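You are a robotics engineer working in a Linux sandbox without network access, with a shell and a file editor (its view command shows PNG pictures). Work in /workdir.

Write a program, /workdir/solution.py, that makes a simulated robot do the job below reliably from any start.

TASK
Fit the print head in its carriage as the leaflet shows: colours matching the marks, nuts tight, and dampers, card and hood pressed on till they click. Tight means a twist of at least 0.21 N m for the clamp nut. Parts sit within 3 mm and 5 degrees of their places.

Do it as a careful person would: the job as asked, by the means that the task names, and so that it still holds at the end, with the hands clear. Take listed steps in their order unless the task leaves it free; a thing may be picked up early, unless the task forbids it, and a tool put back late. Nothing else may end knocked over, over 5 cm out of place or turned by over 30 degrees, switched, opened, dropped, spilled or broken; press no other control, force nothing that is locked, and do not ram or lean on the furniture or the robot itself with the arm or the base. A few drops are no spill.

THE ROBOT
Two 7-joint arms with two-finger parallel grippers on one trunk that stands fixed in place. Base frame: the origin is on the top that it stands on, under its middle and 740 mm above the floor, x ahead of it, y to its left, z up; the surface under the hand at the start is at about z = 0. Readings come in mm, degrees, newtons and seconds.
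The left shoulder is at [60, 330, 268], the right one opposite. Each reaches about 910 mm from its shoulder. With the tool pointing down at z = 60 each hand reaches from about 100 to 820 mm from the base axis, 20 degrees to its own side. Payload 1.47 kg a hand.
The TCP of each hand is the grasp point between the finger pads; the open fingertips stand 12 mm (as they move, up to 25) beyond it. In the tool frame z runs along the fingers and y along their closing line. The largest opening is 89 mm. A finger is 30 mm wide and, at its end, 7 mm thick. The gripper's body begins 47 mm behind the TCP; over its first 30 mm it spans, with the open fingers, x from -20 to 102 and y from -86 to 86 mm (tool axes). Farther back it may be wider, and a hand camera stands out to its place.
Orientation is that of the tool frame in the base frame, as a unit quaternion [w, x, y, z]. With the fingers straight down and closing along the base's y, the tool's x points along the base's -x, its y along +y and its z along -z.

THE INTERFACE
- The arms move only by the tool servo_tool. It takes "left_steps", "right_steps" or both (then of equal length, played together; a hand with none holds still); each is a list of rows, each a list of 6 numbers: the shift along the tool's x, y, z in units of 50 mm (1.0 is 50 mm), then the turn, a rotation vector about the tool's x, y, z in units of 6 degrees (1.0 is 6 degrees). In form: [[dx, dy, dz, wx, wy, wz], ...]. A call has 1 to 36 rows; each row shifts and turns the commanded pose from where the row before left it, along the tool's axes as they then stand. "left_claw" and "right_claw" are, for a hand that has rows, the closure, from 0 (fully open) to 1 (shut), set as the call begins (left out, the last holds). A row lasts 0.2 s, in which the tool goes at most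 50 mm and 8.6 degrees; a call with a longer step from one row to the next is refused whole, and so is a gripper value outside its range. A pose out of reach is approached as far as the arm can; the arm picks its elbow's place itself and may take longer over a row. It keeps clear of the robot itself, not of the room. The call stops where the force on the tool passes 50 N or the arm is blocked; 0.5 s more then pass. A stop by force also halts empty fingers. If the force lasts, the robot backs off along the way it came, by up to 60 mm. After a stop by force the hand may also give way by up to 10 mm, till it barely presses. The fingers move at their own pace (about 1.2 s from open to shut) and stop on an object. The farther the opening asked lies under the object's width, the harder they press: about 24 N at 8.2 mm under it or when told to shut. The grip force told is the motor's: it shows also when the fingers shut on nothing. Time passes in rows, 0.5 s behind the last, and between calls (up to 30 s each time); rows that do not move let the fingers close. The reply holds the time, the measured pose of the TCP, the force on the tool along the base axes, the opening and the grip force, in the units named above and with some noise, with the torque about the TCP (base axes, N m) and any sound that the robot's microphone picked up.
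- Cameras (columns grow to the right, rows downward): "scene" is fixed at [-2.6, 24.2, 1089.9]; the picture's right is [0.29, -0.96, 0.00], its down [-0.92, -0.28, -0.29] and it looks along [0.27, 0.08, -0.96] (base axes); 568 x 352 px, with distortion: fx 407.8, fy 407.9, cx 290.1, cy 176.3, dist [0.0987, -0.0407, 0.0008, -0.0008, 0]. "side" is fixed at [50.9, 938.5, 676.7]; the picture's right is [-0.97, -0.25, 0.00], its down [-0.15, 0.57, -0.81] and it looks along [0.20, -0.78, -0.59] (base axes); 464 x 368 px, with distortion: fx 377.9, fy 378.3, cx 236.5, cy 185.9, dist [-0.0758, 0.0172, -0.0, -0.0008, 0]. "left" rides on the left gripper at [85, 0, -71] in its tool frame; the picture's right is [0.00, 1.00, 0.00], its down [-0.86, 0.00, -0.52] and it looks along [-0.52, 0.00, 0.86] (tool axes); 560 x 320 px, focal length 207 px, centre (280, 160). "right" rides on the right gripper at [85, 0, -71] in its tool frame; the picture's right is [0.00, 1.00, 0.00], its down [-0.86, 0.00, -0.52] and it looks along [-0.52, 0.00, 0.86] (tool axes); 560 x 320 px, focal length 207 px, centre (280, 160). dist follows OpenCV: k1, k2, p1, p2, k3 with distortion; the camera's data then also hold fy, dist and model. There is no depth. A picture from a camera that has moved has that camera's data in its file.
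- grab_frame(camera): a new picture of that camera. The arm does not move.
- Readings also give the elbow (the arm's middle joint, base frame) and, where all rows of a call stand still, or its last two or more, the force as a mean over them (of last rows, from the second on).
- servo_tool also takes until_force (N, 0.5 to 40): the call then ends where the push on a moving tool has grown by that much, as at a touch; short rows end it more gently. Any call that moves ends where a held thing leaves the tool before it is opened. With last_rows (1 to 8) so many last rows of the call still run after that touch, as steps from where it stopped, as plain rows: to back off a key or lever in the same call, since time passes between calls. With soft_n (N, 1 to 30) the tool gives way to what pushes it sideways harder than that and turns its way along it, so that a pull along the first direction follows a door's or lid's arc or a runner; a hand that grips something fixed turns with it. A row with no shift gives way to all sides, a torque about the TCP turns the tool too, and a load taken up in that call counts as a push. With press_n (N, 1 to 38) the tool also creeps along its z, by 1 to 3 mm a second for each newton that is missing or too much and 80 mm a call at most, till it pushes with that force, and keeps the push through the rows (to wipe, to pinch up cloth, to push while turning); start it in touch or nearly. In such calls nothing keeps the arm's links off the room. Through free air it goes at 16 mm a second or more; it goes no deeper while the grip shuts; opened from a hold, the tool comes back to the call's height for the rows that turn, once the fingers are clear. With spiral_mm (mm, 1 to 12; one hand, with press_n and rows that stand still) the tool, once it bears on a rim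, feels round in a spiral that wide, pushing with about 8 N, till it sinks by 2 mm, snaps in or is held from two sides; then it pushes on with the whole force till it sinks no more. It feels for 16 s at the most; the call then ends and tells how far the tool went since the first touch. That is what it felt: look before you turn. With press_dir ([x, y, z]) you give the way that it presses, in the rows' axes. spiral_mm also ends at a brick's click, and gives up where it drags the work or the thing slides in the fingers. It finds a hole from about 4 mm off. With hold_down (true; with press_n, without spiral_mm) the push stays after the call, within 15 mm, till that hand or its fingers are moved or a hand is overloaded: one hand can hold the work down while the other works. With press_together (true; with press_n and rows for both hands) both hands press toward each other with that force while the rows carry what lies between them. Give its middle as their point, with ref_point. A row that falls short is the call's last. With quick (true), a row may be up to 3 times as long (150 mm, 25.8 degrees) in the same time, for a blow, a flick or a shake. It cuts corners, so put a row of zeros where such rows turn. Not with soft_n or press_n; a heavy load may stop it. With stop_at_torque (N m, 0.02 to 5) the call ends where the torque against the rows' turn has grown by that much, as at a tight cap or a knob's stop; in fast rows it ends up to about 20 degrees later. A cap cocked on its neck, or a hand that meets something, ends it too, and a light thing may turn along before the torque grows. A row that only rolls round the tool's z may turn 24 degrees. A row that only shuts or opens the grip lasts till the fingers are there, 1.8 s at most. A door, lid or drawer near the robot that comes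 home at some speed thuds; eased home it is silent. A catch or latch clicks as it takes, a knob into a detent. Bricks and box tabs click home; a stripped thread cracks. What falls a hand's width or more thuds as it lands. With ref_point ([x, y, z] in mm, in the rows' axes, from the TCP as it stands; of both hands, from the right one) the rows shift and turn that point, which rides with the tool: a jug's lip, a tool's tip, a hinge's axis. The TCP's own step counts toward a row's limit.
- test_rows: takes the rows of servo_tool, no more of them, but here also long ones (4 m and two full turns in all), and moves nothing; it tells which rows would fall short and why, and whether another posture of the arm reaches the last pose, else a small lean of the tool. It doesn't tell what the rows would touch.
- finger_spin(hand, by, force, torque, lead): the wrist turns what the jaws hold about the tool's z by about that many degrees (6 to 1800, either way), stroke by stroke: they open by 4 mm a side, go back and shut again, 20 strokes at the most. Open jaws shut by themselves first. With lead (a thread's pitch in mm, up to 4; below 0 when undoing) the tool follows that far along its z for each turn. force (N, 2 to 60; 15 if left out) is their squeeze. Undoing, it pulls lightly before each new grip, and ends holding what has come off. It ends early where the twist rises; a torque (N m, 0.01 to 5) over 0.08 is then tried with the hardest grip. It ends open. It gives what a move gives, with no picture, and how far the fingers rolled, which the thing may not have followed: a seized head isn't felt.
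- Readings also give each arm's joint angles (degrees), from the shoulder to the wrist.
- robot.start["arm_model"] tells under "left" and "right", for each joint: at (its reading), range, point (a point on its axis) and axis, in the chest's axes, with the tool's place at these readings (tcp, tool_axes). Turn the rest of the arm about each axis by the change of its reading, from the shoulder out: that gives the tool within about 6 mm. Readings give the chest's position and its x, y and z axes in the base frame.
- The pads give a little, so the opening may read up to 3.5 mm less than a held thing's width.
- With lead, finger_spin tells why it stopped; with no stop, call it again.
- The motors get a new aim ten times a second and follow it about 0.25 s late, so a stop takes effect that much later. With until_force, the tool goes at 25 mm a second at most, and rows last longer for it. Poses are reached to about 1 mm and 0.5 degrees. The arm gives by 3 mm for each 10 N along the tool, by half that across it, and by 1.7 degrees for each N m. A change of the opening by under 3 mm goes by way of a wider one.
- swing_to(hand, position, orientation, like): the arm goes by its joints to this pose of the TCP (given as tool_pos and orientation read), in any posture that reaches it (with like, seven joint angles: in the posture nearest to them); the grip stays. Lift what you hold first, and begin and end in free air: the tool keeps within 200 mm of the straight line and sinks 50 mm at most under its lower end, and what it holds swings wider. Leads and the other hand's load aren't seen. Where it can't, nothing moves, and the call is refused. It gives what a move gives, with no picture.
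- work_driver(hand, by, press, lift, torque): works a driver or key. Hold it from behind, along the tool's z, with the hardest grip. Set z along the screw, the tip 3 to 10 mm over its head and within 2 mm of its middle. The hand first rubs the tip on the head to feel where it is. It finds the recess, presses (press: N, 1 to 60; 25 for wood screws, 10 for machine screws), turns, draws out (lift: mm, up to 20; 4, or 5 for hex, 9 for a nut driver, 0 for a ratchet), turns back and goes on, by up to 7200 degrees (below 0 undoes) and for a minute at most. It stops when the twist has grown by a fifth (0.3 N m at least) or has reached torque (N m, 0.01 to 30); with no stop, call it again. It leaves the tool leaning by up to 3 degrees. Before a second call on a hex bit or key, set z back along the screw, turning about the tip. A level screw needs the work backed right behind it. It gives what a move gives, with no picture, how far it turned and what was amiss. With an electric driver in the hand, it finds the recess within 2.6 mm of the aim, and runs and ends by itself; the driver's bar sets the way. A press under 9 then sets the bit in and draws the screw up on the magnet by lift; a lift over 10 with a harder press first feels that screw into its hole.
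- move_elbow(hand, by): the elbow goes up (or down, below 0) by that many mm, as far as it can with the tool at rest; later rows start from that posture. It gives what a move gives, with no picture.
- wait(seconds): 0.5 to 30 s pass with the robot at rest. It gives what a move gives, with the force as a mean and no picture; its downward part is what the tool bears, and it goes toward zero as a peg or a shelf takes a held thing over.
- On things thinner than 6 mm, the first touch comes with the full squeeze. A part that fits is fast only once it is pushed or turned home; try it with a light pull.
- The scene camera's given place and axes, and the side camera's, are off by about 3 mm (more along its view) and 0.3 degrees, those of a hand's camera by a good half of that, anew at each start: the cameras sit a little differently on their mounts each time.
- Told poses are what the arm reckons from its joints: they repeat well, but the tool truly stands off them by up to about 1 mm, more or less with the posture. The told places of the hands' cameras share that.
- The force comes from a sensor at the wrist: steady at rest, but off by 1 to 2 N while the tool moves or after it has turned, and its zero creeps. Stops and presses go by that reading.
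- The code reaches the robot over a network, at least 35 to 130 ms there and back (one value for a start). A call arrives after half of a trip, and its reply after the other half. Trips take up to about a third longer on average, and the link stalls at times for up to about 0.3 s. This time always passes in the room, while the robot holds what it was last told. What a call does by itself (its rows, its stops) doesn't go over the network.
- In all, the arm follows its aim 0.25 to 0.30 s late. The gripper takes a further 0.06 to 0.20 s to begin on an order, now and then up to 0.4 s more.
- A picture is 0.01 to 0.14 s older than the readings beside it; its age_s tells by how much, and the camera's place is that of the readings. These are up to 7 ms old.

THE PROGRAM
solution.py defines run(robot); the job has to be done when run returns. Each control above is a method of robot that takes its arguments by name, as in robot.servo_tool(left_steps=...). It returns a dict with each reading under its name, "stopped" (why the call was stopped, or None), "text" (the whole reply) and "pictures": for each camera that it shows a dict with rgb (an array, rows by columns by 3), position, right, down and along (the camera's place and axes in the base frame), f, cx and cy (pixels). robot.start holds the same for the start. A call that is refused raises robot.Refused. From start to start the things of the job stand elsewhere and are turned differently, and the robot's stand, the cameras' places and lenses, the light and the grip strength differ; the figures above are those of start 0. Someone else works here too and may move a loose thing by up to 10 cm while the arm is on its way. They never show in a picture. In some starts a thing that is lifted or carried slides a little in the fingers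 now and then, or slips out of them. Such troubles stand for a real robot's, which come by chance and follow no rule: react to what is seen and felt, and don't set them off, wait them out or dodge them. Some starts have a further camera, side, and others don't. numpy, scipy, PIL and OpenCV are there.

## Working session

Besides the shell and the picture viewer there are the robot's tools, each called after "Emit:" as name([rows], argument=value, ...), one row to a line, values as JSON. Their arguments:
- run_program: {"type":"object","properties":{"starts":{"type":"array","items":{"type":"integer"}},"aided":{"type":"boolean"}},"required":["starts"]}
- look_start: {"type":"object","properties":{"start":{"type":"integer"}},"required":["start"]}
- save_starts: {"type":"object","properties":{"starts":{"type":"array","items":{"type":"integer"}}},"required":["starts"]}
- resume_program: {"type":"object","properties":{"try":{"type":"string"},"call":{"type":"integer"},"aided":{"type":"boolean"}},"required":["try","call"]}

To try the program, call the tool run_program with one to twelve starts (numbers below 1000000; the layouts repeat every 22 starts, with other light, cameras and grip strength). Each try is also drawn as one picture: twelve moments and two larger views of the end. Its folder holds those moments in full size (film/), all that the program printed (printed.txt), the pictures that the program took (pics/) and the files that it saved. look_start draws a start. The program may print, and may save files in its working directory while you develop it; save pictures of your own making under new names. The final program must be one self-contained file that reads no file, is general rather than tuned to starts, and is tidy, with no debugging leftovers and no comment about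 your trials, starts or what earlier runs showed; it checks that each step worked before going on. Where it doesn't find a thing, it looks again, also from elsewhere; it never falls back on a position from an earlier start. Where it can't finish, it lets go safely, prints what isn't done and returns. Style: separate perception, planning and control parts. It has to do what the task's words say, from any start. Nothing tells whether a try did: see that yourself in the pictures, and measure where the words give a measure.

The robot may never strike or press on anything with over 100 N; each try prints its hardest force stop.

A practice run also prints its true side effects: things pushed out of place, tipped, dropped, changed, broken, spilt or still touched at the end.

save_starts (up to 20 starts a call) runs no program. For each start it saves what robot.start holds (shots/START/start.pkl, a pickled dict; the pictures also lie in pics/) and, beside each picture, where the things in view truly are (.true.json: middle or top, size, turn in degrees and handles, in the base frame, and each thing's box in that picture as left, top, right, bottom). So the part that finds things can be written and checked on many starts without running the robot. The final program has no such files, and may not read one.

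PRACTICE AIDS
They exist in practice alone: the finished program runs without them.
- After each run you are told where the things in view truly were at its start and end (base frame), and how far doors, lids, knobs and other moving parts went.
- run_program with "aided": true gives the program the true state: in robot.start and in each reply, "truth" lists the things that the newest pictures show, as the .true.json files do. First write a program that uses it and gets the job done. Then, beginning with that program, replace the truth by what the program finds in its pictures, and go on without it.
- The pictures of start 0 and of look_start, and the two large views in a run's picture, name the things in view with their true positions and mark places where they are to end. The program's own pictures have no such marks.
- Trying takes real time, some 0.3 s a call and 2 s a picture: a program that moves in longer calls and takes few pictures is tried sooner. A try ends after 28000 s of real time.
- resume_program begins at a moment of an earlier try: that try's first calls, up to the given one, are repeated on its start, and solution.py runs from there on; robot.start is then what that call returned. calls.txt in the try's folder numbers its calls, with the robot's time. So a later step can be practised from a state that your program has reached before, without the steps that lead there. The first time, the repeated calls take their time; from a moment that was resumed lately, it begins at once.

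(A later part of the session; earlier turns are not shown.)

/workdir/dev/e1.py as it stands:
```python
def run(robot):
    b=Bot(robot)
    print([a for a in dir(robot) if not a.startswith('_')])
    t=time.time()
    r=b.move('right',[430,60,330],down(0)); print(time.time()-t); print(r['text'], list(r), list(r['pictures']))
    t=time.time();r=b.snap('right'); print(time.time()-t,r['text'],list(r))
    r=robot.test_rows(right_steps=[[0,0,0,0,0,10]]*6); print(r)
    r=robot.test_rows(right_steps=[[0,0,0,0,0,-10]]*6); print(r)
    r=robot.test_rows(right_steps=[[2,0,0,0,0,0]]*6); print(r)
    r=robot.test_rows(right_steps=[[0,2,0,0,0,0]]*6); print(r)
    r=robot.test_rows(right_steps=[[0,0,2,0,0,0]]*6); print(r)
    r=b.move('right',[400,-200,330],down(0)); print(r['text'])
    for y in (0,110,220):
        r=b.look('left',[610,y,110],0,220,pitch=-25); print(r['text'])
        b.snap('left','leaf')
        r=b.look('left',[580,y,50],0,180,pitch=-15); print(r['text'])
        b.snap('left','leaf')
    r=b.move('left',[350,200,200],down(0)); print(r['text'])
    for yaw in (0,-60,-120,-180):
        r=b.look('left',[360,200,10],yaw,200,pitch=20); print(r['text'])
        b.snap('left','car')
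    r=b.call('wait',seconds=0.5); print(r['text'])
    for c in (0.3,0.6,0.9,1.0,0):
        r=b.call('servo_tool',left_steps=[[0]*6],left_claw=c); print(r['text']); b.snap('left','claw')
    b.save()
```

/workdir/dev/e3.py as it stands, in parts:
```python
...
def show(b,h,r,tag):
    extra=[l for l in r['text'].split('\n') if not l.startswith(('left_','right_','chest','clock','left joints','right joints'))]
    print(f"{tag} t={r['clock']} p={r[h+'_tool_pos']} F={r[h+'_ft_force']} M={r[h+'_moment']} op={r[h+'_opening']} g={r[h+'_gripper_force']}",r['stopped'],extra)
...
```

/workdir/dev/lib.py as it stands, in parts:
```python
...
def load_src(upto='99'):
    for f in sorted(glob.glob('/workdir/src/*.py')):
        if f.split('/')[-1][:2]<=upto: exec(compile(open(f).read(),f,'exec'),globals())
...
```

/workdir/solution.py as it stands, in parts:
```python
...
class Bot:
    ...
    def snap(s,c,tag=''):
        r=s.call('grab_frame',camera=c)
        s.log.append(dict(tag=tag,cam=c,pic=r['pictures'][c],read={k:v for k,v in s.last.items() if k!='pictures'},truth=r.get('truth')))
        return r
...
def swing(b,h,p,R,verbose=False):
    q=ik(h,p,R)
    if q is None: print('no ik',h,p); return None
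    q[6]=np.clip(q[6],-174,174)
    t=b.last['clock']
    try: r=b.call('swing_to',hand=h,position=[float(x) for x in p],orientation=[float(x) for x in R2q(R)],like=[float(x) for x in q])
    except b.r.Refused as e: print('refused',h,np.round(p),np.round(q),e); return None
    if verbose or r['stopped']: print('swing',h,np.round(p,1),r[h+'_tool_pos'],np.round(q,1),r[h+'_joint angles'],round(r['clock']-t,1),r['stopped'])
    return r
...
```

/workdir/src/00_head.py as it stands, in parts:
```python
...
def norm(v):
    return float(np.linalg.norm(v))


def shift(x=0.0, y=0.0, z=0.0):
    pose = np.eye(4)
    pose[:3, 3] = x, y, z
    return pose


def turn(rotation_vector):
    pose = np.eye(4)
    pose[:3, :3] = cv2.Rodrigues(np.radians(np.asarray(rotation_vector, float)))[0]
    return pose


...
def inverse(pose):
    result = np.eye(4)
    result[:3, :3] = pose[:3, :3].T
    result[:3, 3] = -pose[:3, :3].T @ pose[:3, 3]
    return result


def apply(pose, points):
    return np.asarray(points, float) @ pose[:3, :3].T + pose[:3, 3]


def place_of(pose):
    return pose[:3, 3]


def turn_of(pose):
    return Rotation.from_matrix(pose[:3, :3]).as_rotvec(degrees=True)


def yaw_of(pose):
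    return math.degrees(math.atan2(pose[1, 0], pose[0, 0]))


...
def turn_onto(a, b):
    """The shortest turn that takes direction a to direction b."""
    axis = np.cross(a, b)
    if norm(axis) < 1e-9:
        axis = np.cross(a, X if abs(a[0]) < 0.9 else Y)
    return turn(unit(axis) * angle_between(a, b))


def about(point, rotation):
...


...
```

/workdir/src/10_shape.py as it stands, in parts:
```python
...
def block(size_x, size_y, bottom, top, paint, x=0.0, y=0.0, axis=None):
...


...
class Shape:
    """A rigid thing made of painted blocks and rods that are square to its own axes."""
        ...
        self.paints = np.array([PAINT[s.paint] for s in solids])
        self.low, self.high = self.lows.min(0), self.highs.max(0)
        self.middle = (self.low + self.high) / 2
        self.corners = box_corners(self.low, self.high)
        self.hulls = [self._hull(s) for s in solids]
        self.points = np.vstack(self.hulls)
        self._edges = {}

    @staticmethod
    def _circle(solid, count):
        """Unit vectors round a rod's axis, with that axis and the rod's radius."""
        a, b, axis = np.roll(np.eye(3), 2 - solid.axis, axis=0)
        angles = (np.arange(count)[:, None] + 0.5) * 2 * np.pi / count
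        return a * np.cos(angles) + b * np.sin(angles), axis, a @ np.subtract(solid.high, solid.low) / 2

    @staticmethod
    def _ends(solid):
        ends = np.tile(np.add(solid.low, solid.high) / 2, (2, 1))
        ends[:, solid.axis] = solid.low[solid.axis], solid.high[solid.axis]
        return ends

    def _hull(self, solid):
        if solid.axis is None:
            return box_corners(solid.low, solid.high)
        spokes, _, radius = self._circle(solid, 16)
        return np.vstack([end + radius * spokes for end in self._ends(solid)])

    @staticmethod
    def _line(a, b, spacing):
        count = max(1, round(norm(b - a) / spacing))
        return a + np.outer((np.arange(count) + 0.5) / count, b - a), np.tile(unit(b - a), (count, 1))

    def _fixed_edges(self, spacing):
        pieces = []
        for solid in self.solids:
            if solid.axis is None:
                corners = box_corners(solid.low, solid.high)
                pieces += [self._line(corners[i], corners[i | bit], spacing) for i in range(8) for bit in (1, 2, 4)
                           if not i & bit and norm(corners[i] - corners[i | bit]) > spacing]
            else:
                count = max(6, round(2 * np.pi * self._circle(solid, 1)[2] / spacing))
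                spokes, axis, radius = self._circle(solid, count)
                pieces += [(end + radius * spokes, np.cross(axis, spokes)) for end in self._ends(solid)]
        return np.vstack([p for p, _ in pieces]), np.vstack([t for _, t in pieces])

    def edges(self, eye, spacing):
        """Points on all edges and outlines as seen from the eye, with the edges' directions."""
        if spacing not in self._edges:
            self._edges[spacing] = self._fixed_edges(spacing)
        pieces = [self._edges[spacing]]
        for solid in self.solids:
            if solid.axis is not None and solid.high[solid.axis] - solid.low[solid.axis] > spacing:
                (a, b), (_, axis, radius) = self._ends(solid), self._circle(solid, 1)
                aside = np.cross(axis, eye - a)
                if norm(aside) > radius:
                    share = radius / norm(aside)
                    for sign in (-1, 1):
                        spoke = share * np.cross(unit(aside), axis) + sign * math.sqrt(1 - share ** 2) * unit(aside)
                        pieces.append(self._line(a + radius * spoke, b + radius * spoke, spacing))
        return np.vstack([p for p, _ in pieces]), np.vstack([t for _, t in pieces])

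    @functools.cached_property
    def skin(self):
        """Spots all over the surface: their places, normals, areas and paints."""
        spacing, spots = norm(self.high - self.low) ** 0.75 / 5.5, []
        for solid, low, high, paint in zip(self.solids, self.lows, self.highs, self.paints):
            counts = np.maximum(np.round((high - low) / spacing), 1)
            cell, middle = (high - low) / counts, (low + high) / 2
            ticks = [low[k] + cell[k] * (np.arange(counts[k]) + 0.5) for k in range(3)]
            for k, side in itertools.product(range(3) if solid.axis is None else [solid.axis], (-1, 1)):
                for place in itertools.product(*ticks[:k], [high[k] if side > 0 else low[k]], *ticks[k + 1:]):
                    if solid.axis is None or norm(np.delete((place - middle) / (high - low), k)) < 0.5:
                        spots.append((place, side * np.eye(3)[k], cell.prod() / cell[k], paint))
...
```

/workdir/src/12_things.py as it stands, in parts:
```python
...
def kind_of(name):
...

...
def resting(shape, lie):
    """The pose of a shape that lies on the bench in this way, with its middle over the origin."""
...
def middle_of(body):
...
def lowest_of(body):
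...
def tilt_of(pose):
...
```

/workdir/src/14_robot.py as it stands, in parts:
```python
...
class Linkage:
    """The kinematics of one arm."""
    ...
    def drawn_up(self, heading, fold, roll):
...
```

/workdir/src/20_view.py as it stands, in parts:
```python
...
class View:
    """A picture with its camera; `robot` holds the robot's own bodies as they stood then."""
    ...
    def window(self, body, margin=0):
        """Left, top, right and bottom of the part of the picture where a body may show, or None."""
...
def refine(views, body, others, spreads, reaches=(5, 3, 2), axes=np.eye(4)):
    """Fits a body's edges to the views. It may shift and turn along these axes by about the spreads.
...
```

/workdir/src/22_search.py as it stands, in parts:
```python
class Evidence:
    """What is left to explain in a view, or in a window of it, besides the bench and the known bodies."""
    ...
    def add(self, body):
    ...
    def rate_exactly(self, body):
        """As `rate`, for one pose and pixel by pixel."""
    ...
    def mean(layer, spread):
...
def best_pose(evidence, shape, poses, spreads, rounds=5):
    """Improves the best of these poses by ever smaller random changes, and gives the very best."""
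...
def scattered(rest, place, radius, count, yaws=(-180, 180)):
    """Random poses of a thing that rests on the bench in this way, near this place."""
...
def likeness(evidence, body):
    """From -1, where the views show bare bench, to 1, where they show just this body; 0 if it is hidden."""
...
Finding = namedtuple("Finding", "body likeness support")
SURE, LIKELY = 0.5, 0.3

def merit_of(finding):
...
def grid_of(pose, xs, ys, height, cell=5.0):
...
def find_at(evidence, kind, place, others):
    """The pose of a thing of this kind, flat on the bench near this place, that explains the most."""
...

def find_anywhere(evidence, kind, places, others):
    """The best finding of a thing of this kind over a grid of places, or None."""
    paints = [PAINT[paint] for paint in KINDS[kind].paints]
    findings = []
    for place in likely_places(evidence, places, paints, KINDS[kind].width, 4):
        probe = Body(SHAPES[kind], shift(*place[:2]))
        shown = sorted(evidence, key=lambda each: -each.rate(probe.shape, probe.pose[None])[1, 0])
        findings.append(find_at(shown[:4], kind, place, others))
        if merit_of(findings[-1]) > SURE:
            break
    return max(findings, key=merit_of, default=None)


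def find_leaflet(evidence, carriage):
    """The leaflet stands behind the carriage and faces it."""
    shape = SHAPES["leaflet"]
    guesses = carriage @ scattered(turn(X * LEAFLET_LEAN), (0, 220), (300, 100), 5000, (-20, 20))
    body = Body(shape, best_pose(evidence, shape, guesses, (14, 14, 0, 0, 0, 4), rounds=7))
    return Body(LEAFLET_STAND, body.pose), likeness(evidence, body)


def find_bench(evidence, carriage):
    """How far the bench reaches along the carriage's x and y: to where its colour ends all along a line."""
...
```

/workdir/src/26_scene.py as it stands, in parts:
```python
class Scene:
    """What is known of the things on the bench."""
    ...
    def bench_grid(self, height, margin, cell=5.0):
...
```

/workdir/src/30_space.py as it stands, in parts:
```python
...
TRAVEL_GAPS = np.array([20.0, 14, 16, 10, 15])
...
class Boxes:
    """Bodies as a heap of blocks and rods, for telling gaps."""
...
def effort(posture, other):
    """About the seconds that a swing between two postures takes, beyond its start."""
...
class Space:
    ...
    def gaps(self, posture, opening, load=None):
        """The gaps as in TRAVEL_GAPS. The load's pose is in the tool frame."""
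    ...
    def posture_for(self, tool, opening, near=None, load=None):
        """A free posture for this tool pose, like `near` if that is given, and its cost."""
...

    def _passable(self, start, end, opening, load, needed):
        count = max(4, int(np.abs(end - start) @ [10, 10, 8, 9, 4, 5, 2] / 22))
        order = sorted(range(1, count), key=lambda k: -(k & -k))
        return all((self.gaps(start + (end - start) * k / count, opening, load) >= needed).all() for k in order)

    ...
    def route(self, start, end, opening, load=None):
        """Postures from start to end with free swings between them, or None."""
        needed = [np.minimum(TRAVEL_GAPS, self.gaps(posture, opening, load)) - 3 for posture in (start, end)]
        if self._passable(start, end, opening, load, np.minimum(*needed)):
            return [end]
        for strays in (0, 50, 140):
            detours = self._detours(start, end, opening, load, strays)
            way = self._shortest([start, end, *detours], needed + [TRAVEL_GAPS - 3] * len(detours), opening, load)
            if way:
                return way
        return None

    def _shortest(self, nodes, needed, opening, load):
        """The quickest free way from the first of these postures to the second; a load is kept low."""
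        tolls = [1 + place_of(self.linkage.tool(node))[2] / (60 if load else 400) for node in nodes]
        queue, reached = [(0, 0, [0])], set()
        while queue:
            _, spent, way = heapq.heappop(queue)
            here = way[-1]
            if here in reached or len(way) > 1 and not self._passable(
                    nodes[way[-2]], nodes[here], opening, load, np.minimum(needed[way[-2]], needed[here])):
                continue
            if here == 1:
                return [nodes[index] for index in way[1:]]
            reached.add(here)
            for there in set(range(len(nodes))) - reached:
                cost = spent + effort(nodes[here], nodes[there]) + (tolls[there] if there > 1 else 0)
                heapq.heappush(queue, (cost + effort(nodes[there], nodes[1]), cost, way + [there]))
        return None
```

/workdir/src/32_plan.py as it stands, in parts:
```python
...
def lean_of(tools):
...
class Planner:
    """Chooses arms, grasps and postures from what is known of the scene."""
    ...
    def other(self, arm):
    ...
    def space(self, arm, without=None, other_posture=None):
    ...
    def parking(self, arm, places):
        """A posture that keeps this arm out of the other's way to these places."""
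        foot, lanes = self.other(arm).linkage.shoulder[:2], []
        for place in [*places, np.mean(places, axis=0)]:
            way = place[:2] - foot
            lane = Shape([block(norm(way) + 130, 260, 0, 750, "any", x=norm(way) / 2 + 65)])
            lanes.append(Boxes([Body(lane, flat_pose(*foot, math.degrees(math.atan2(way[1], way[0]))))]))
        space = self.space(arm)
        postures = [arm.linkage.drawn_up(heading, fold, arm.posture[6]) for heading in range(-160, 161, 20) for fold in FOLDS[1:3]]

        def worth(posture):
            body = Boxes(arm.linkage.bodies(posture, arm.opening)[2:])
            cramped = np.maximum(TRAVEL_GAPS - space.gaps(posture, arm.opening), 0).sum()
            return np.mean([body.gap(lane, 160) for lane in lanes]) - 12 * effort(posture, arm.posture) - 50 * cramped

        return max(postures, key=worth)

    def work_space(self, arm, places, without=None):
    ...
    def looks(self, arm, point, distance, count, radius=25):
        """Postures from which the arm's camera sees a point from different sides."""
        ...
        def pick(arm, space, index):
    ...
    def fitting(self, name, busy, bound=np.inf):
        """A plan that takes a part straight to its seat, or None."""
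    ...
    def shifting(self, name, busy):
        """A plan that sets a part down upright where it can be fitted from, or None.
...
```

```bash
cd /workdir && python3 - <<'E'
p='/workdir/src/30_space.py'; s=open(p).read()
a=s.index('    def _passable'); b=s.index('    def _shortest')
s=s[:a]+'''    @staticmethod
    def _steps(start, end):
        count = max(3, int(np.abs(end - start) @ [10, 10, 8, 9, 4, 5, 2] / 22))
        return start + np.outer(np.arange(count + 1) / count, end - start)

    def passable(self, start, end, opening, load, needed):
        steps = self._steps(start, end)
        coarse_first = sorted(range(1, len(steps) - 1), key=lambda k: -(k & -k))
        return all((self.gaps(steps[k], opening, load) >= needed).all() for k in coarse_first)

    def _detours(self, ends, opening, load):
        """Postures to pass through: each end raised, and the arm drawn up at the ends and between them."""
        headings, postures = [self.linkage.heading(end) for end in ends], []
        for end, heading in zip(ends, headings):
            postures += [self.posture_for(shift(z=rise) @ self.linkage.tool(end), opening, end, load)[0]
                         for rise in (35, 80, 170)]
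            postures += [self.linkage.drawn_up(each, fold, end[6]) for each in (heading, np.mean(headings))
                         for fold in FOLDS]
            postures.append(np.r_[self.linkage.drawn_up(heading, FOLDS[0], 0)[:4], end[4:]])
        return [p for p in postures if p is not None and (self.gaps(p, opening, load) >= TRAVEL_GAPS).all()]

    def _explore(self, ends, opening, load, needed):
        """Grows random ways from both ends till two meet, and gives the postures on them."""
        random, trees = np.random.default_rng(0), [[[end]] for end in ends]
        headings = [self.linkage.heading(end) for end in ends]
        for _ in range(500):
            near = trees[0][random.integers(len(trees[0]))][-1]
            far = self.linkage.drawn_up(random.uniform(min(headings) - 40, max(headings) + 40), random.choice(FOLDS),
                                        random.uniform(-170, 170))
            aim = near + (far - near) * random.choice([0, 0.5, 1]) + random.normal(0, 20, 7)
            aim = np.clip(aim, self.linkage.limits[0] + 5, self.linkage.limits[1] - 5)
            for tree in trees:
                way = min(tree, key=lambda way: norm(way[-1] - aim))
                steps = self._steps(way[-1], aim)
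                free = len(list(itertools.takewhile(lambda p: (self.gaps(p, opening, load) >= needed).all(), steps[1:])))
                aim = steps[free]
                tree.append(way + [aim] if free else way)
            if free == len(steps) - 1:
                return trees[0][-1][1:] + trees[1][-1][1:-1]
            trees.reverse()
        return []

    def route(self, start, end, opening, load=None):
        """Postures from start to end with free swings between them, or None."""
        ends = [start, end]
        needed = [np.minimum(TRAVEL_GAPS, self.gaps(posture, opening, load)) - 3 for posture in ends]
        least = np.minimum(*needed)
        if self.passable(start, end, opening, load, least):
            return [end]
        nodes = self._detours(ends, opening, load)
        way = self._shortest(ends + nodes, needed + [TRAVEL_GAPS - 3] * len(nodes), opening, load)
        if way is None:
            nodes += self._explore(ends, opening, load, least)
            way = self._shortest(ends + nodes, [least] * (len(nodes) + 2), opening, load)
        return way

'''+s[b:]
s=s.replace('self._passable','self.passable')
open(p,'w').write(s)
p='/workdir/src/32_plan.py'; s=open(p).read()
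s=s.replace('''        return max(postures, key=worth)
''','''        def open_to(posture):
            start = arm.linkage.drawn_up(heading, posture[[1, 3]], posture[6])
            return space.passable(start, posture, arm.opening, None, np.minimum(space.gaps(start, arm.opening), 0) - 3)

        postures.sort(key=worth, reverse=True)
        return next(filter(open_to, postures[:8]), postures[0])
''').replace('''        space = self.space(arm)
        postures = [arm.linkage.drawn_up(heading, fold, arm.posture[6]) for heading in range''','''        space, (x, y, _) = self.space(arm), places[-1] - arm.linkage.shoulder
        heading = math.degrees(math.atan2(y, x))
        postures = [arm.linkage.drawn_up(each, fold, arm.posture[6]) for each in range''')
open(p,'w').write(s)
E
cat > src/24_examine.py <<'E'


FREE, FLAT = (3, 3, 3, 8, 8, 8), (3, 3, 0, 0, 0, 6)


def judged(evidence, body, others, spreads, reaches=(5, 3, 2), axes=np.eye(4)):
    body, support = refine([each.view for each in evidence], body, others, spreads, reaches, axes)
    return Finding(body, likeness(evidence, body), support)


def levelled(body):
    """The body with the face that is nearest to level set level, and on the bench if it nearly is."""
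    up = max([side * axis for axis in body.pose[:3, :3].T for side in (-1, 1)], key=lambda axis: axis[2])
    body = Body(body.shape, about(middle_of(body), turn_onto(up, Z)) @ body.pose)
    return Body(body.shape, shift(z=-lowest_of(body) if lowest_of(body) < 2.2 else 0) @ body.pose)


def examine(evidence, kind, guess, others):
    """The pose of a thing near this guess from close views, however it lies or leans."""
    shape, width = SHAPES[kind], KINDS[kind].width
    findings = [judged(evidence, guess, others, FREE)]
    if merit_of(findings[0]) < CERTAIN or tilt_of(findings[0].body.pose) > 5:
        bodies = []
        for lie in KINDS[kind].lies:
            pose = best_pose(evidence, shape, scattered(resting(shape, lie), middle_of(guess), width / 3, 400),
                             (2, 2, 2, *[250 / width] * 3))
            bodies += [Body(shape, pose @ about(shape.middle, turn(half))) for half in (0 * X, 180 * X, 180 * Z)
                       if kind == "head" or not half[2]]
        bodies.sort(key=lambda body: -sum(each.rate_exactly(body) for each in evidence)[0])
        findings += [judged(evidence, body, others, FREE) for body in bodies[:4]]
    best = max(findings, key=lambda finding: merit_of(finding) + min(lowest_of(finding.body) + 2, 0) / 30)
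    level = levelled(best.body)
    flat = judged(evidence, level, others, (3, 3, 2 * (lowest_of(level) > 1), 0, 0, 6), (3, 2))
    lean = norm(turn_of(inverse(level.pose) @ best.body.pose))
    return flat if lean < 200 / width - 2 or merit_of(flat) > merit_of(best) - 0.02 else best


class Eyes:
    """Takes pictures and keeps the scene up to date with them."""

    def __init__(self, rig, scene):
        self.rig, self.scene = rig, scene
        self.mounts = {camera: np.eye(4) for camera in rig.start_pictures}
        self.fixed_cameras = [camera for camera in self.mounts if camera not in ("left", "right")]
        self.phantoms = []

    def view(self, camera, picture=None):
        return View(picture or self.rig.picture(camera), camera, self.mounts[camera], self.rig.bodies())

    def overview(self):
        return [self.view(camera) for camera in self.mounts]

    def _evidence(self, views, *without):
        return [Evidence(view, self.scene.bodies(*without)) for view in views]

    def _evidence_round(self, views, name, body, margin):
        """Evidence for a window round one thing, which is quicker."""
        room = Body(Shape([block(*(body.shape.high - body.shape.low)[:2] + 2 * margin, -margin,
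                                 body.shape.high[2] + margin, "any")]), body.pose)
        return [Evidence(view, self.scene.bodies(name), view.window(room)) for view in views if view.window(room)]

    def find_workplace(self, views):
        """Finds the carriage, the leaflet and the bench's edges; tells whether it did."""
        evidence = self._evidence(views, *self.scene.things)
        carriage = find_anywhere(evidence, "carriage", grid_of(np.eye(4), (-100, 850), (-800, 800), 16), [])
        if carriage is None or merit_of(carriage) < LIKELY:
            return False
        self.scene.things["carriage"] = carriage.body
        self.find_surroundings(views)
        return True

    def find_surroundings(self, views):
        evidence = self._evidence(views, "leaflet")
        self.scene.things["leaflet"] = find_leaflet(evidence, self.scene.carriage)
        for each in evidence:
            each.add(self.scene.things["leaflet"])
        self.scene.bench = find_bench(evidence, self.scene.carriage)

    def calibrate(self, views):
        """Learns from its views of the carriage how a camera sits; a hand's camera also places the carriage."""
        camera, carriage = views[0].camera, self.scene.things["carriage"]
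        if camera in self.fixed_cameras:
            self.mounts[camera], _ = calibrate(views, carriage, np.zeros(6), (3, 3, 6, 0.3, 0.3, 0.3))
        else:
            carriage = find_at(self._evidence(views, "carriage"), "carriage", middle_of(carriage), []).body
            self.mounts[camera], self.scene.things["carriage"] = calibrate(
                views, carriage, (10, 10, 0, 0, 0, 5), (2, 2, 2, 0.25, 0.25, 0.25))

    def missing(self):
        names = [name for kind in KINDS for name in ([f"{kind} 1", f"{kind} 2"] if kind == "nut" else [kind])]
        return [name for name in names if name not in self.scene.things]

    def find_missing(self, views):
        evidence = self._evidence(views) if self.missing() else []
        for name in self.missing():
            kind = kind_of(name)
            finding = find_anywhere(evidence, kind, self.scene.bench_grid(SHAPES[kind].middle[2], 25), self.scene.bodies(),
                                    [place for each, place in self.phantoms if each == kind])
            if finding and merit_of(finding) > LIKELY:
                self.scene.things[name] = finding.body
                for each in evidence:
                    each.add(finding.body)

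    def examine(self, name, views):
        """Places a thing exactly from close views, or forgets it if it isn't there; tells which."""
        guess = self.scene.things[name]
        evidence = self._evidence_round(views, name, guess, 30)
        finding = evidence and examine(evidence, kind_of(name), guess, self.scene.bodies(name))
        if finding and merit_of(finding) > LIKELY + 0.05:
            self.scene.things[name] = finding.body
        else:
            del self.scene.things[name]
        return name in self.scene.things

    def review(self, name, views):
        """Examines a thing and its loose neighbours, and looks for whatever has gone from its place."""
        around = Boxes([self.scene.things[name]])
        loose = [each for each in self.scene.things if each in SEATS and each not in self.scene.fitted and each != name]
        for each in loose:
            body = self.scene.things[each]
            gap = around.gap(Boxes([body]), 60)
            evidence = self._evidence_round(views, each, body, 5)
            gain, shown = sum((one.rate_exactly(body) for one in evidence), np.zeros(2))
            if gap < 60 and shown > 2:
                self.examine(each, views)
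            elif shown > 2 and gain < -0.3 * shown:
                del self.scene.things[each]
        found = self.examine(name, views)
        self.find_missing(views)
        return found

    def follow(self, name, view):
        """The thing as one close view shows it, if it is still where it was; else None."""
        body = self.scene.things[name]
        finding = judged(self._evidence_round([view], name, body, 10), body, self.scene.bodies(name), (2, 2, 0, 0, 0, 3))
        return finding.body if merit_of(finding) > LIKELY + 0.05 else None

    def in_hand(self, name, view, held, tool):
        """Where a held part is now, as it may have slid along the pads; None if it cannot be made out."""
        others, evidence = self.scene.bodies(name), self._evidence_round([view], name, held, 20)
        steady = judged(evidence, held, others, (0.5, 0.3, 0.1, 0.1, 0.1, 0.3), (4, 2), tool)
        findings = [judged(evidence, held, others, (4, 0.3, 4, 0.1, 8, 0.3), (12, 8, 5, 3, 2), tool)]
        best = max([steady, *findings], key=lambda finding: merit_of(finding) + 0.04 * (finding is steady))
        return best.body if merit_of(best) > LIKELY else None

    def carriage_in(self, view, name, held):
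        """The carriage's pose as this view shows it, which shares the errors of the hand's own pose."""
        others = [*self.scene.bodies(name, "carriage"), held]
        body, support = refine([view], self.scene.things["carriage"], others, (2, 2, 0.1, 0, 0, 0.3), (4, 3, 2))
        return body.pose if support > 0.25 else self.scene.carriage
E
python3 - <<'E'
p='/workdir/src/22_search.py'; s=open(p).read()
s=s.replace('SURE, LIKELY = 0.5, 0.3','CERTAIN, SURE, LIKELY = 0.62, 0.5, 0.3')
s=s.replace('''    body = Body(shape, best_pose(evidence, shape, guesses, (14, 14, 0, 0, 0, 4), rounds=7))
    return Body(LEAFLET_STAND, body.pose), likeness(evidence, body)''','''    return Body(LEAFLET_STAND, best_pose(evidence, shape, guesses, (14, 14, 0, 0, 0, 4), rounds=7))''')
s=s.replace('def find_anywhere(evidence, kind, places, others):','def find_anywhere(evidence, kind, places, others, not_at=()):')
s=s.replace('''KINDS[kind].width, 4):
''','''KINDS[kind].width, 5 + len(not_at)):
        if any(norm(place - wrong) < 25 for wrong in not_at):
            continue
''')
open(p,'w').write(s)
E
cat > src/40_control.py <<'E'


# ======================================================================================
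# Control
# ======================================================================================

class Mishap(Exception):
    """Something did not go as planned; the step may be tried again."""


class Rig:
    """The link to the robot, with its newest readings."""

    def __init__(self, robot):
        self.robot, self.readings, self.start_pictures = robot, dict(robot.start), robot.start["pictures"]
        self.arms = [Arm(self, name) for name in ("left", "right")]

    def call(self, control, **arguments):
        try:
            reply = getattr(self.robot, control)(**arguments)
        except self.robot.Refused as refusal:
            raise Mishap(f"{control} was refused: {refusal}") from None
        self.readings.update(reply)
        return reply

    def picture(self, camera):
        return self.call("grab_frame", camera=camera)["pictures"][camera]

    def bodies(self):
        return [*POLE, *(body for arm in self.arms for body in arm.linkage.bodies(arm.posture, arm.opening))]


class Arm:
    """One arm's readings and plain moves. `aim` is the tool pose that it was last sent to."""

    def __init__(self, rig, name):
        self.rig, self.name = rig, name
        self.linkage = Linkage(rig.readings["arm_model"][name], rig.readings["chest position"])
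        self.aim = self.tool

    def reading(self, what):
        return np.array(self.rig.readings[f"{self.name}_{what}"], float)

    @property
    def tool(self):
        pose = shift(*self.reading("tool_pos"))
        pose[:3, :3] = Rotation.from_quat(np.roll(self.reading("orientation"), -1)).as_matrix()
        return pose

    @property
    def posture(self):
        return self.reading("joint angles")

    @property
    def opening(self):
        return float(np.clip(self.reading("opening"), 0, WIDEST))

    def _rows_to(self, target, step):
        way, rotation = place_of(target) - place_of(self.aim), turn_of(inverse(self.aim) @ target)
        count = min(36, max(1, math.ceil(norm(way) / step), math.ceil(norm(rotation) / 6)))
        poses = [shift(*way * k / count) @ self.aim @ turn(rotation * k / count) for k in range(count + 1)]
        changes = [inverse(before) @ after for before, after in itertools.pairwise(poses)]
        return [np.r_[place_of(change) / 50, turn_of(change) / 6].tolist() for change in changes]

    def reaches(self, target):
        return "fall short" not in self.rig.call("test_rows", **{f"{self.name}_steps": self._rows_to(target, 20)})["text"]

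    def glide(self, target, step=15.0, **options):
        """Goes straight to a tool pose, by so many mm a row."""
        reply = self.rig.call("servo_tool", **{f"{self.name}_steps": self._rows_to(target, step)}, **options)
        arrived = not reply["stopped"] and norm(place_of(self.tool) - place_of(target)) < 3
        self.aim = target if arrived else self.tool
        return reply

    def press(self, force, rows, **options):
        """Pushes along the tool with this force."""
        reply = self.rig.call("servo_tool", **{f"{self.name}_steps": [[0.0] * 6] * rows}, press_n=force, **options)
        self.aim = self.tool
        return reply

    def open_to(self, opening):
        closure = float(np.clip(1 - opening / WIDEST, 0, 1))
        return self.rig.call("servo_tool", **{f"{self.name}_steps": [[0.0] * 6], f"{self.name}_claw": closure})

    def swing(self, posture, halvings=3):
        """Goes by the joints to a posture, in parts where the tool would stray far from the straight line."""
        start, target = self.posture, self.linkage.tool(posture)
        stray = place_of(self.linkage.tool((start + posture) / 2)) - (place_of(self.tool) + place_of(target)) / 2
        if not halvings or norm(stray) < 120 and stray[2] > -30:
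            try:
                reply = self.rig.call(
                    "swing_to", hand=self.name, position=place_of(target).tolist(), like=posture.tolist(),
                    orientation=np.roll(Rotation.from_matrix(target[:3, :3]).as_quat(), 1).tolist())
            except Mishap:
                if not halvings:
                    raise
            else:
                self.aim = self.tool if reply["stopped"] else target
                if reply["stopped"]:
                    raise Mishap(f"a swing was stopped: {reply['stopped']}")
                return
        self.swing((start + posture) / 2, halvings - 1)
        self.swing(posture, halvings - 1)

    def spin(self, **arguments):
        reply = self.rig.call("finger_spin", hand=self.name, **arguments)
        self.aim = self.tool
        return reply
E
cat > src/50_job.py <<'E'


# ======================================================================================
# The job
# ======================================================================================

NUT_TORQUE, THREAD_PITCH = 0.3, 1.0


class Fitter:
    """Does the job, step by step."""

    def __init__(self, robot):
        self.rig, self.scene = Rig(robot), Scene()
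        self.eyes, self.planner = Eyes(self.rig, self.scene), Planner(self.scene, self.rig.arms)
        self.busy = None

    # Getting about

    def travel(self, arm, posture, name=None, load=None):
        way = self.planner.space(arm, name).route(arm.posture, posture, arm.opening, load)
        if way is None:
            raise Mishap("there is no free way")
        for stop in way:
            arm.swing(stop)

    def park(self, arm, places):
        posture = self.planner.parking(arm, places)
        if effort(posture, arm.posture) > 0.15:
            self.travel(arm, posture)

    def engage(self, arm, place):
        """Has the other arm make way for this one to work between a place and the carriage."""
        self.park(self.planner.other(arm), [place, place_of(self.scene.carriage)])
        self.busy = arm

    def arms_for(self, place):
        def awkwardness(arm):
            reach = norm((place - arm.linkage.shoulder)[:2])
            return max(230 - reach, (reach - 520) / 2, 0) + (0 if arm is self.busy else 25)

        return sorted(self.rig.arms, key=awkwardness)

    def look(self, place, distance, count, arms=None, radius=25):
        """Views of a place from so many sides, by the first arm that can take them."""
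        views = []
        for arm in arms or self.arms_for(place):
            self.engage(arm, place)
            for posture in self.planner.looks(arm, place, distance, count - len(views), radius):
                try:
                    self.travel(arm, posture)
                except Mishap:
                    self.planner.failures.append((arm, arm.linkage.tool(posture)))
                    continue
                if arm.opening < WIDEST - 5:
                    arm.open_to(WIDEST)
                views.append(self.eyes.view(arm.name))
            if len(views) == count:
                break
        return views

    # Finding things

    def survey(self):
        """Finds the workplace, calibrates the cameras on the carriage, and finds the parts."""
        views = [self.eyes.view(*each) for each in self.rig.start_pictures.items()]
        if not self.eyes.find_workplace(views):
            raise Mishap("the carriage is not to be seen")
        middle = middle_of(self.scene.things["carriage"])
        for arm in self.arms_for(middle)[::-1]:
            close = self.look(middle, 250, 4, [arm], 60)
            if close:
                self.eyes.calibrate(close)
            self.park(arm, [middle])
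            views += close + [self.eyes.view("scene")]
        for camera in self.eyes.fixed_cameras:
            self.eyes.calibrate([view for view in views if view.camera == camera])
        self.eyes.find_surroundings(views)
        self.eyes.find_missing(views)

    def search(self, name, last):
        """Looks for a thing that is not known: round its last place, then all over the bench."""
        grid = self.scene.bench_grid(0, 230, 260).reshape(-1, 3)
        places = [last, *sorted(grid, key=lambda place: norm(place - last))]
        for place in places:
            self.eyes.find_missing(self.look(place, 330, 2, radius=60) + [self.eyes.view("scene")])
            if name in self.scene.things:
                return
        self.eyes.phantoms.clear()
        raise Mishap(f"the {name} is not to be found")

    def locate(self, name):
        """Takes a close look at a thing, wherever it now is."""
        place = place_of(self.scene.carriage)
        for _ in range(5):
            if name not in self.scene.things:
                self.search(name, place)
            place = middle_of(self.scene.things[name])
            if self.eyes.review(name, self.look(place, 200, 2)):
                return
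            self.eyes.phantoms.append((kind_of(name), place))
        raise Mishap(f"the {name} is not where it seemed")

    # Handling parts

    def take(self, plan):
        """Picks a part up, and gives its pose in the tool frame."""
        arm, name = plan.arm, plan.name
        self.engage(arm, middle_of(self.scene.things[name]))
        arm.open_to(plan.pick.opening)
        self.travel(arm, plan.pick.posture)
        body = self.eyes.follow(name, self.eyes.view(arm.name))
        if body is None:
            raise Mishap(f"the {name} has moved")
        tool = shift(*middle_of(body) - middle_of(self.scene.things[name])) @ plan.pick.tool
        if not arm.reaches(tool):
            raise Mishap(f"the {name} is out of reach that way")
        arm.glide(tool, until_force=6)
        if norm(place_of(arm.tool) - place_of(tool)) > 3:
            raise Mishap(f"the fingers met something on the way to the {name}")
        arm.open_to(0)
        self.check_hold(plan)
        held = inverse(arm.tool) @ body.pose
        closing = held[:3, :3] @ plan.grasp.pose[:3, 1]
        held = about(apply(held, body.shape.middle), turn_onto(closing, Y)) @ held
        held = shift(y=-apply(held, body.shape.middle)[1]) @ held
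        held = self.sight_held(plan, held, self.eyes.view(arm.name))
        arm.glide(shift(z=56) @ arm.aim)
        self.check_hold(plan)
        return held

    def check_hold(self, plan):
        if abs(plan.arm.opening - plan.grasp.width) > 4:
            raise Mishap(f"the {plan.name} is not in the fingers")

    def sight_held(self, plan, held, view):
        tool = plan.arm.tool
        body = self.eyes.in_hand(plan.name, view, Body(SHAPES[kind_of(plan.name)], tool @ held), tool)
        return held if body is None else inverse(tool) @ body.pose

    def bring(self, plan):
        held = self.take(plan)
        self.travel(plan.arm, plan.put.posture, plan.name, Body(SHAPES[kind_of(plan.name)], held))
        self.check_hold(plan)
        return held

    def let_go(self, plan, held):
        arm = plan.arm
        self.scene.things[plan.name] = Body(SHAPES[kind_of(plan.name)], arm.tool @ held)
        arm.open_to(plan.put.opening)
        arm.glide(arm.aim @ shift(z=-60))

    def set_down(self, plan):
        arm, held = plan.arm, self.bring(plan)
        held = self.sight_held(plan, held, self.eyes.view(arm.name))
        arm.glide(shift(z=12) @ plan.target @ inverse(held))
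        arm.glide(shift(z=-4) @ plan.target @ inverse(held), 2, until_force=4)
        self.let_go(plan, held)

    def line_up(self, plan, held):
        """The tool pose that seats the held part, from one view of it and the carriage, and its pose in the tool."""
        arm, view = plan.arm, self.eyes.view(plan.arm.name)
        self.check_hold(plan)
        held = self.sight_held(plan, held, view)
        carriage = self.eyes.carriage_in(view, plan.name, Body(SHAPES[kind_of(plan.name)], arm.tool @ held))
        return carriage @ inverse(self.scene.carriage) @ plan.target @ inverse(held), held

    def insert(self, plan):
        arm, held, entry = plan.arm, self.bring(plan), SEATS[plan.name].entry
        seated, held = self.line_up(plan, held)
        arm.glide(shift(z=entry + 8) @ seated, until_force=6)
        seated, held = self.line_up(plan, held)
        lag = shift(*(place_of(arm.aim) - place_of(arm.tool))[:2])
        arm.glide(shift(z=entry + 3) @ lag @ seated, 2)
        arm.glide(shift(z=-3) @ lag @ seated, 2, until_force=5)
        if kind_of(plan.name) == "nut":
            for _ in range(4):
                reply = arm.spin(by=1800, force=20, torque=NUT_TORQUE, lead=THREAD_PITCH)
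                if reply["strokes"] < 19:
                    break
        elif plan.name not in ("head", "frame"):
            for force in (12, 20, 30):
                reply = arm.press(force, 6)
                if "click" in reply["text"]:
                    break
        self.let_go(plan, held)

    def fit(self, name):
        for _ in range(6):
            try:
                self.locate(name)
                plan = self.planner.fitting(name, self.busy, 18)
                if plan:
                    self.insert(plan)
                    self.scene.fitted.add(name)
                    return
                self.set_down(self.planner.shifting(name, self.busy))
            except Mishap:
                self.busy.glide(shift(z=40) @ self.busy.aim)
        raise Mishap(name)


def run(robot):
    fitter = Fitter(robot)
    fitter.survey()
    for name in SEATS:
        fitter.fit(name)
E
cat > dev/trace.py <<'E'


# ---- development tracing (not part of the final program) ----
import pickle as _pk, time as _tm, traceback as _tb, io as _io
np.set_printoptions(precision=1,suppress=True,linewidth=200)
_LOG=[]; _DEPTH=[0]; _ECHO=[False]
def _say(*a):
    s=' '*_DEPTH[0]+' '.join(str(x) for x in a); _LOG.append(s)
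    if _ECHO[0]: print(s)
def _v(a,n=1): return '('+','.join(f'{x:.{n}f}' for x in np.ravel(a))+')'
def _f(x):
    if isinstance(x,Finding): return f'{_f(x.body)} L{x.likeness:.2f} S{x.support:.2f} M{merit_of(x):.2f}'
    if isinstance(x,Body): return f'{_v(middle_of(x))}y{yaw_of(x.pose):.1f}t{tilt_of(x.pose):.1f}'
    if isinstance(x,Plan): return f'plan[{x.name} {x.arm.name} c{x.cost:.1f} lean{lean_of(x.pick.tool):.0f}/{lean_of(x.put.tool):.0f} g{_v(place_of(x.grasp.pose))} op{x.pick.opening:.0f}/{x.put.opening:.0f}]'
    if isinstance(x,np.ndarray): return _v(place_of(x))+_v(turn_of(turn(Z*-round(yaw_of(x)/90)*90)@x@(turn(X*180) if x[2,2]<0 else np.eye(4)))) if x.shape==(4,4) else _v(x) if x.size<8 else '~'
    if isinstance(x,Arm): return x.name
    if type(x) is tuple: return ' '.join(_f(e) for e in x)
    return str(x) if x is None or isinstance(x,(str,bool,np.bool_)) else f'{x:.2f}' if isinstance(x,(int,float,np.floating)) else ''
def _wrap(owner,name,enter=False,args=True):
    fn=owner.get(name) if isinstance(owner,dict) else getattr(owner,name,None)
    if fn is None: return
    def w(*a,**k):
        head=name+' '+(' '.join(_f(x) for x in a if isinstance(x,str)) if args else ''); t=_tm.process_time()
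        if enter: _say('>',head); _DEPTH[0]+=1
        try: r=fn(*a,**k)
        except Exception as e:
            if not getattr(e,'_told',0): e._told=1; _say('!!',name,type(e).__name__,e)
            raise
        finally: _DEPTH[0]-=enter
        t=_tm.process_time()-t
        if not enter or r is not None: _say('=',head,_f(r),f'[{t:.0f}s]' if t>2 else '')
        return r
    owner.__setitem__(name,w) if isinstance(owner,dict) else setattr(owner,name,w)
for _n in 'survey search locate take set_down insert fit tighten click_home recover verify press_home final_check'.split(): _wrap(Fitter,_n,True)
for _n in 'line_up sight_held misfit'.split(): _wrap(Fitter,_n)
for _n in 'fitting shifting'.split(): _wrap(Planner,_n)
for _n in 'carriage_in follow misfit'.split(): _wrap(Eyes,_n)
for _n in 'find_anywhere examine judged calibrate'.split(): _wrap(globals(),_n)
class _Rec:
    def __init__(s,robot): s.r=robot; s.start=robot.start; s.Refused=robot.Refused; s.calls=[]
    def __getattr__(s,name):
        def call(**k):
            n=len(s.calls)+1
            try: r=getattr(s.r,name)(**k)
            except s.Refused as e: s.calls.append((name,k,str(e))); _say(f'#{n}',name,'REFUSED',e); raise
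            s.calls.append((name,k,r)); h=k.get('hand') or ('left' if 'left_steps' in k else 'right')
            if name=='grab_frame': _say(f'#{n} pic',k['camera'])
            elif name=='test_rows': 'every row' in r['text'] or _say(f'#{n} test',r['text'][:200])
            else:
                ex=[l for l in r['text'].split('\n') if l and not l.startswith(('left_','right_','chest','clock','left joints','right joints'))]
                o={a:round(b,2) for a,b in k.items() if isinstance(b,(int,float))}
                _say(f"#{n} {name[:5]} {h[0]} {o or ''} t{r['clock']:.0f} p{_v(r[h+'_tool_pos'])} F{_v(r[h+'_ft_force'])} op{r[h+'_opening']}",('q'+_v(r[h+'_joint angles'],0)+(' OFF'+_v(k['like'],0) if np.abs(np.subtract(k['like'],r[h+'_joint angles'])).max()>8 else '')) if name=='swing_to' else '',*ex)
            return r
        return call
_run=run
def run(robot):
    rec=_Rec(robot); t=_tm.time()
    try: _run(rec)
    except BaseException as e:
        _say(_tb.format_exc()); print('EXC',repr(e)[:150])
    print('mishaps',sum('!!' in l for l in _LOG),'real',round(_tm.time()-t),'cpu',round(_tm.process_time()))
    open('trace.txt','w').write('\n'.join(_LOG)+'\n'); _pk.dump((robot.start,rec.calls),open('rec.pkl','wb'))
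E
cat > dev/replay.py <<'E'
exec(open('/workdir/dev/lib.py').read()); load_src('99'); exec(open('/workdir/dev/trace.py').read())
class Stop(Exception): pass
class Play:
    class Refused(Exception): pass
    def __init__(s,st,calls,upto=10**9): s.start=st; s.calls=calls; s.i=0; s.upto=upto
    def __getattr__(s,name):
        def call(**k):
            if s.i>=min(len(s.calls),s.upto) or s.calls[s.i][0]!=name: raise Stop(s.i,name)
            s.i+=1; r=s.calls[s.i-1][2]
            if isinstance(r,str): raise s.Refused(r)
            return r
        return call
E
cat > dev/mk.sh <<'E'
cd /workdir; cat src/*.py > /tmp/final.py; cat /tmp/final.py "$@" > solution.py; python3 -m py_compile solution.py && wc -l solution.py
E
sh dev/mk.sh dev/trace.py; python3 - <<'E'
exec(open('/workdir/dev/replay.py').read()); _ECHO[0]=True
try: _run(_Rec(Play(start(3),[])))
except Stop as e: print(e)
E
```

```text
1885 solution.py
> survey 
 = find_anywhere carriage (354.6,219.4,27.5)y-90.0t0.0 L0.84 S0.52 M0.55 
 !! survey Stop (0, 'swing_to')
(0, 'swing_to')
```

Emit:
run_program(starts=[3,21])

```text
start 3: the program ran to its end; ended at 166 s after 97 calls; force stops 0; side effects: none; picture: runs/007_start3/film.png
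truly, at the start (base frame, mm): print head middle [269.0, 504.0, 17.0], turned 62.0 degrees; clamp frame middle [194.0, 291.0, 7.0], turned 61.0 degrees; clamp nut middle [473.0, 272.0, 10.0], turned 31.0 degrees; clamp nut middle [164.0, 93.0, 10.0], turned -79.0 degrees; black damper middle [227.0, 63.0, 20.0], turned -134.0 degrees; cyan damper middle [489.0, 193.0, 20.0], turned 12.0 degrees; magenta damper middle [248.0, 141.0, 20.0], turned 14.0 degrees; yellow damper middle [283.0, 45.0, 20.0], turned -72.0 degrees; white damper middle [456.0, 39.0, 20.0], turned -102.0 degrees; driver card middle [271.0, -212.0, 23.0], turned 51.0 degrees; damper hood middle [498.0, 420.0, 19.0], turned 123.0 degrees; print head leaflet middle [636.0, 121.0, 133.0], turned -91.0 degrees; peg board middle [365.0, -55.0, 8.0], turned -90.0 degrees
truly, at the end (base frame, mm): print head middle [340.0, 220.0, 33.0], turned -90.0 degrees; clamp frame middle [194.0, 291.0, 7.0], turned 61.0 degrees; clamp nut middle [473.0, 272.0, 10.0], turned 31.0 degrees; clamp nut middle [164.0, 93.0, 10.0], turned -79.0 degrees; black damper middle [227.0, 63.0, 20.0], turned -134.0 degrees; cyan damper middle [489.0, 193.0, 20.0], turned 12.0 degrees; magenta damper middle [248.0, 141.0, 20.0], turned 14.0 degrees; yellow damper middle [283.0, 45.0, 20.0], turned -72.0 degrees; white damper middle [456.0, 39.0, 20.0], turned -102.0 degrees; driver card middle [271.0, -212.0, 23.0], turned 51.0 degrees; damper hood middle [498.0, 420.0, 19.0], turned 123.0 degrees; peg board middle [365.0, -55.0, 8.0], turned -90.0 degrees; print head leaflet middle [636.0, 121.0, 133.0], turned -91.0 degrees
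EXC AttributeError("'NoneType' object has no attribute 'arm'")
mishaps 4 real 174 cpu 31

start 21: the program ran to its end; ended at 405 s after 166 calls; force stops 0; side effects: none; picture: runs/007_start21/film.png
truly, at the start (base frame, mm): print head middle [180.0, -84.0, 17.0], turned 107.0 degrees; clamp frame middle [138.0, 136.0, 7.0], turned 1.0 degrees; clamp nut middle [553.0, -164.0, 10.0], turned -125.0 degrees; clamp nut middle [434.0, -425.0, 10.0], turned 108.0 degrees; black damper middle [273.0, -333.0, 20.0], turned -7.0 degrees; cyan damper middle [631.0, -283.0, 20.0], turned 168.0 degrees; magenta damper middle [650.0, -320.0, 20.0], turned 143.0 degrees; yellow damper middle [486.0, -114.0, 20.0], turned -130.0 degrees; white damper middle [610.0, -482.0, 20.0], turned 8.0 degrees; driver card middle [511.0, -371.0, 23.0], turned 132.0 degrees; damper hood middle [247.0, -254.0, 19.0], turned 33.0 degrees; print head leaflet middle [649.0, -61.0, 133.0], turned -42.0 degrees; peg board middle [580.0, -346.0, 8.0], turned -45.0 degrees
truly, at the end (base frame, mm): print head middle [368.0, -169.0, 33.0], turned -45.0 degrees; clamp frame middle [368.0, -170.0, 47.0], turned -45.0 degrees; clamp nut middle [428.0, -230.0, 61.0], turned 50.0 degrees; clamp nut middle [308.0, -109.0, 61.0], turned 100.0 degrees; black damper middle [349.0, -150.0, 58.0], turned -45.0 degrees; cyan damper middle [376.0, -180.0, 61.0], turned 161.0 degrees; magenta damper middle [650.0, -320.0, 20.0], turned 143.0 degrees; yellow damper middle [486.0, -114.0, 20.0], turned -130.0 degrees; white damper middle [610.0, -482.0, 20.0], turned 8.0 degrees; driver card middle [511.0, -371.0, 23.0], turned 132.0 degrees; damper hood middle [247.0,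 -254.0, 19.0], turned 33.0 degrees; peg board middle [580.0, -346.0, 8.0], turned -45.0 degrees; print head leaflet middle [649.0, -61.0, 133.0], turned -42.0 degrees
EXC AttributeError("'NoneType' object has no attribute 'arm'")
mishaps 1 real 467 cpu 50
```

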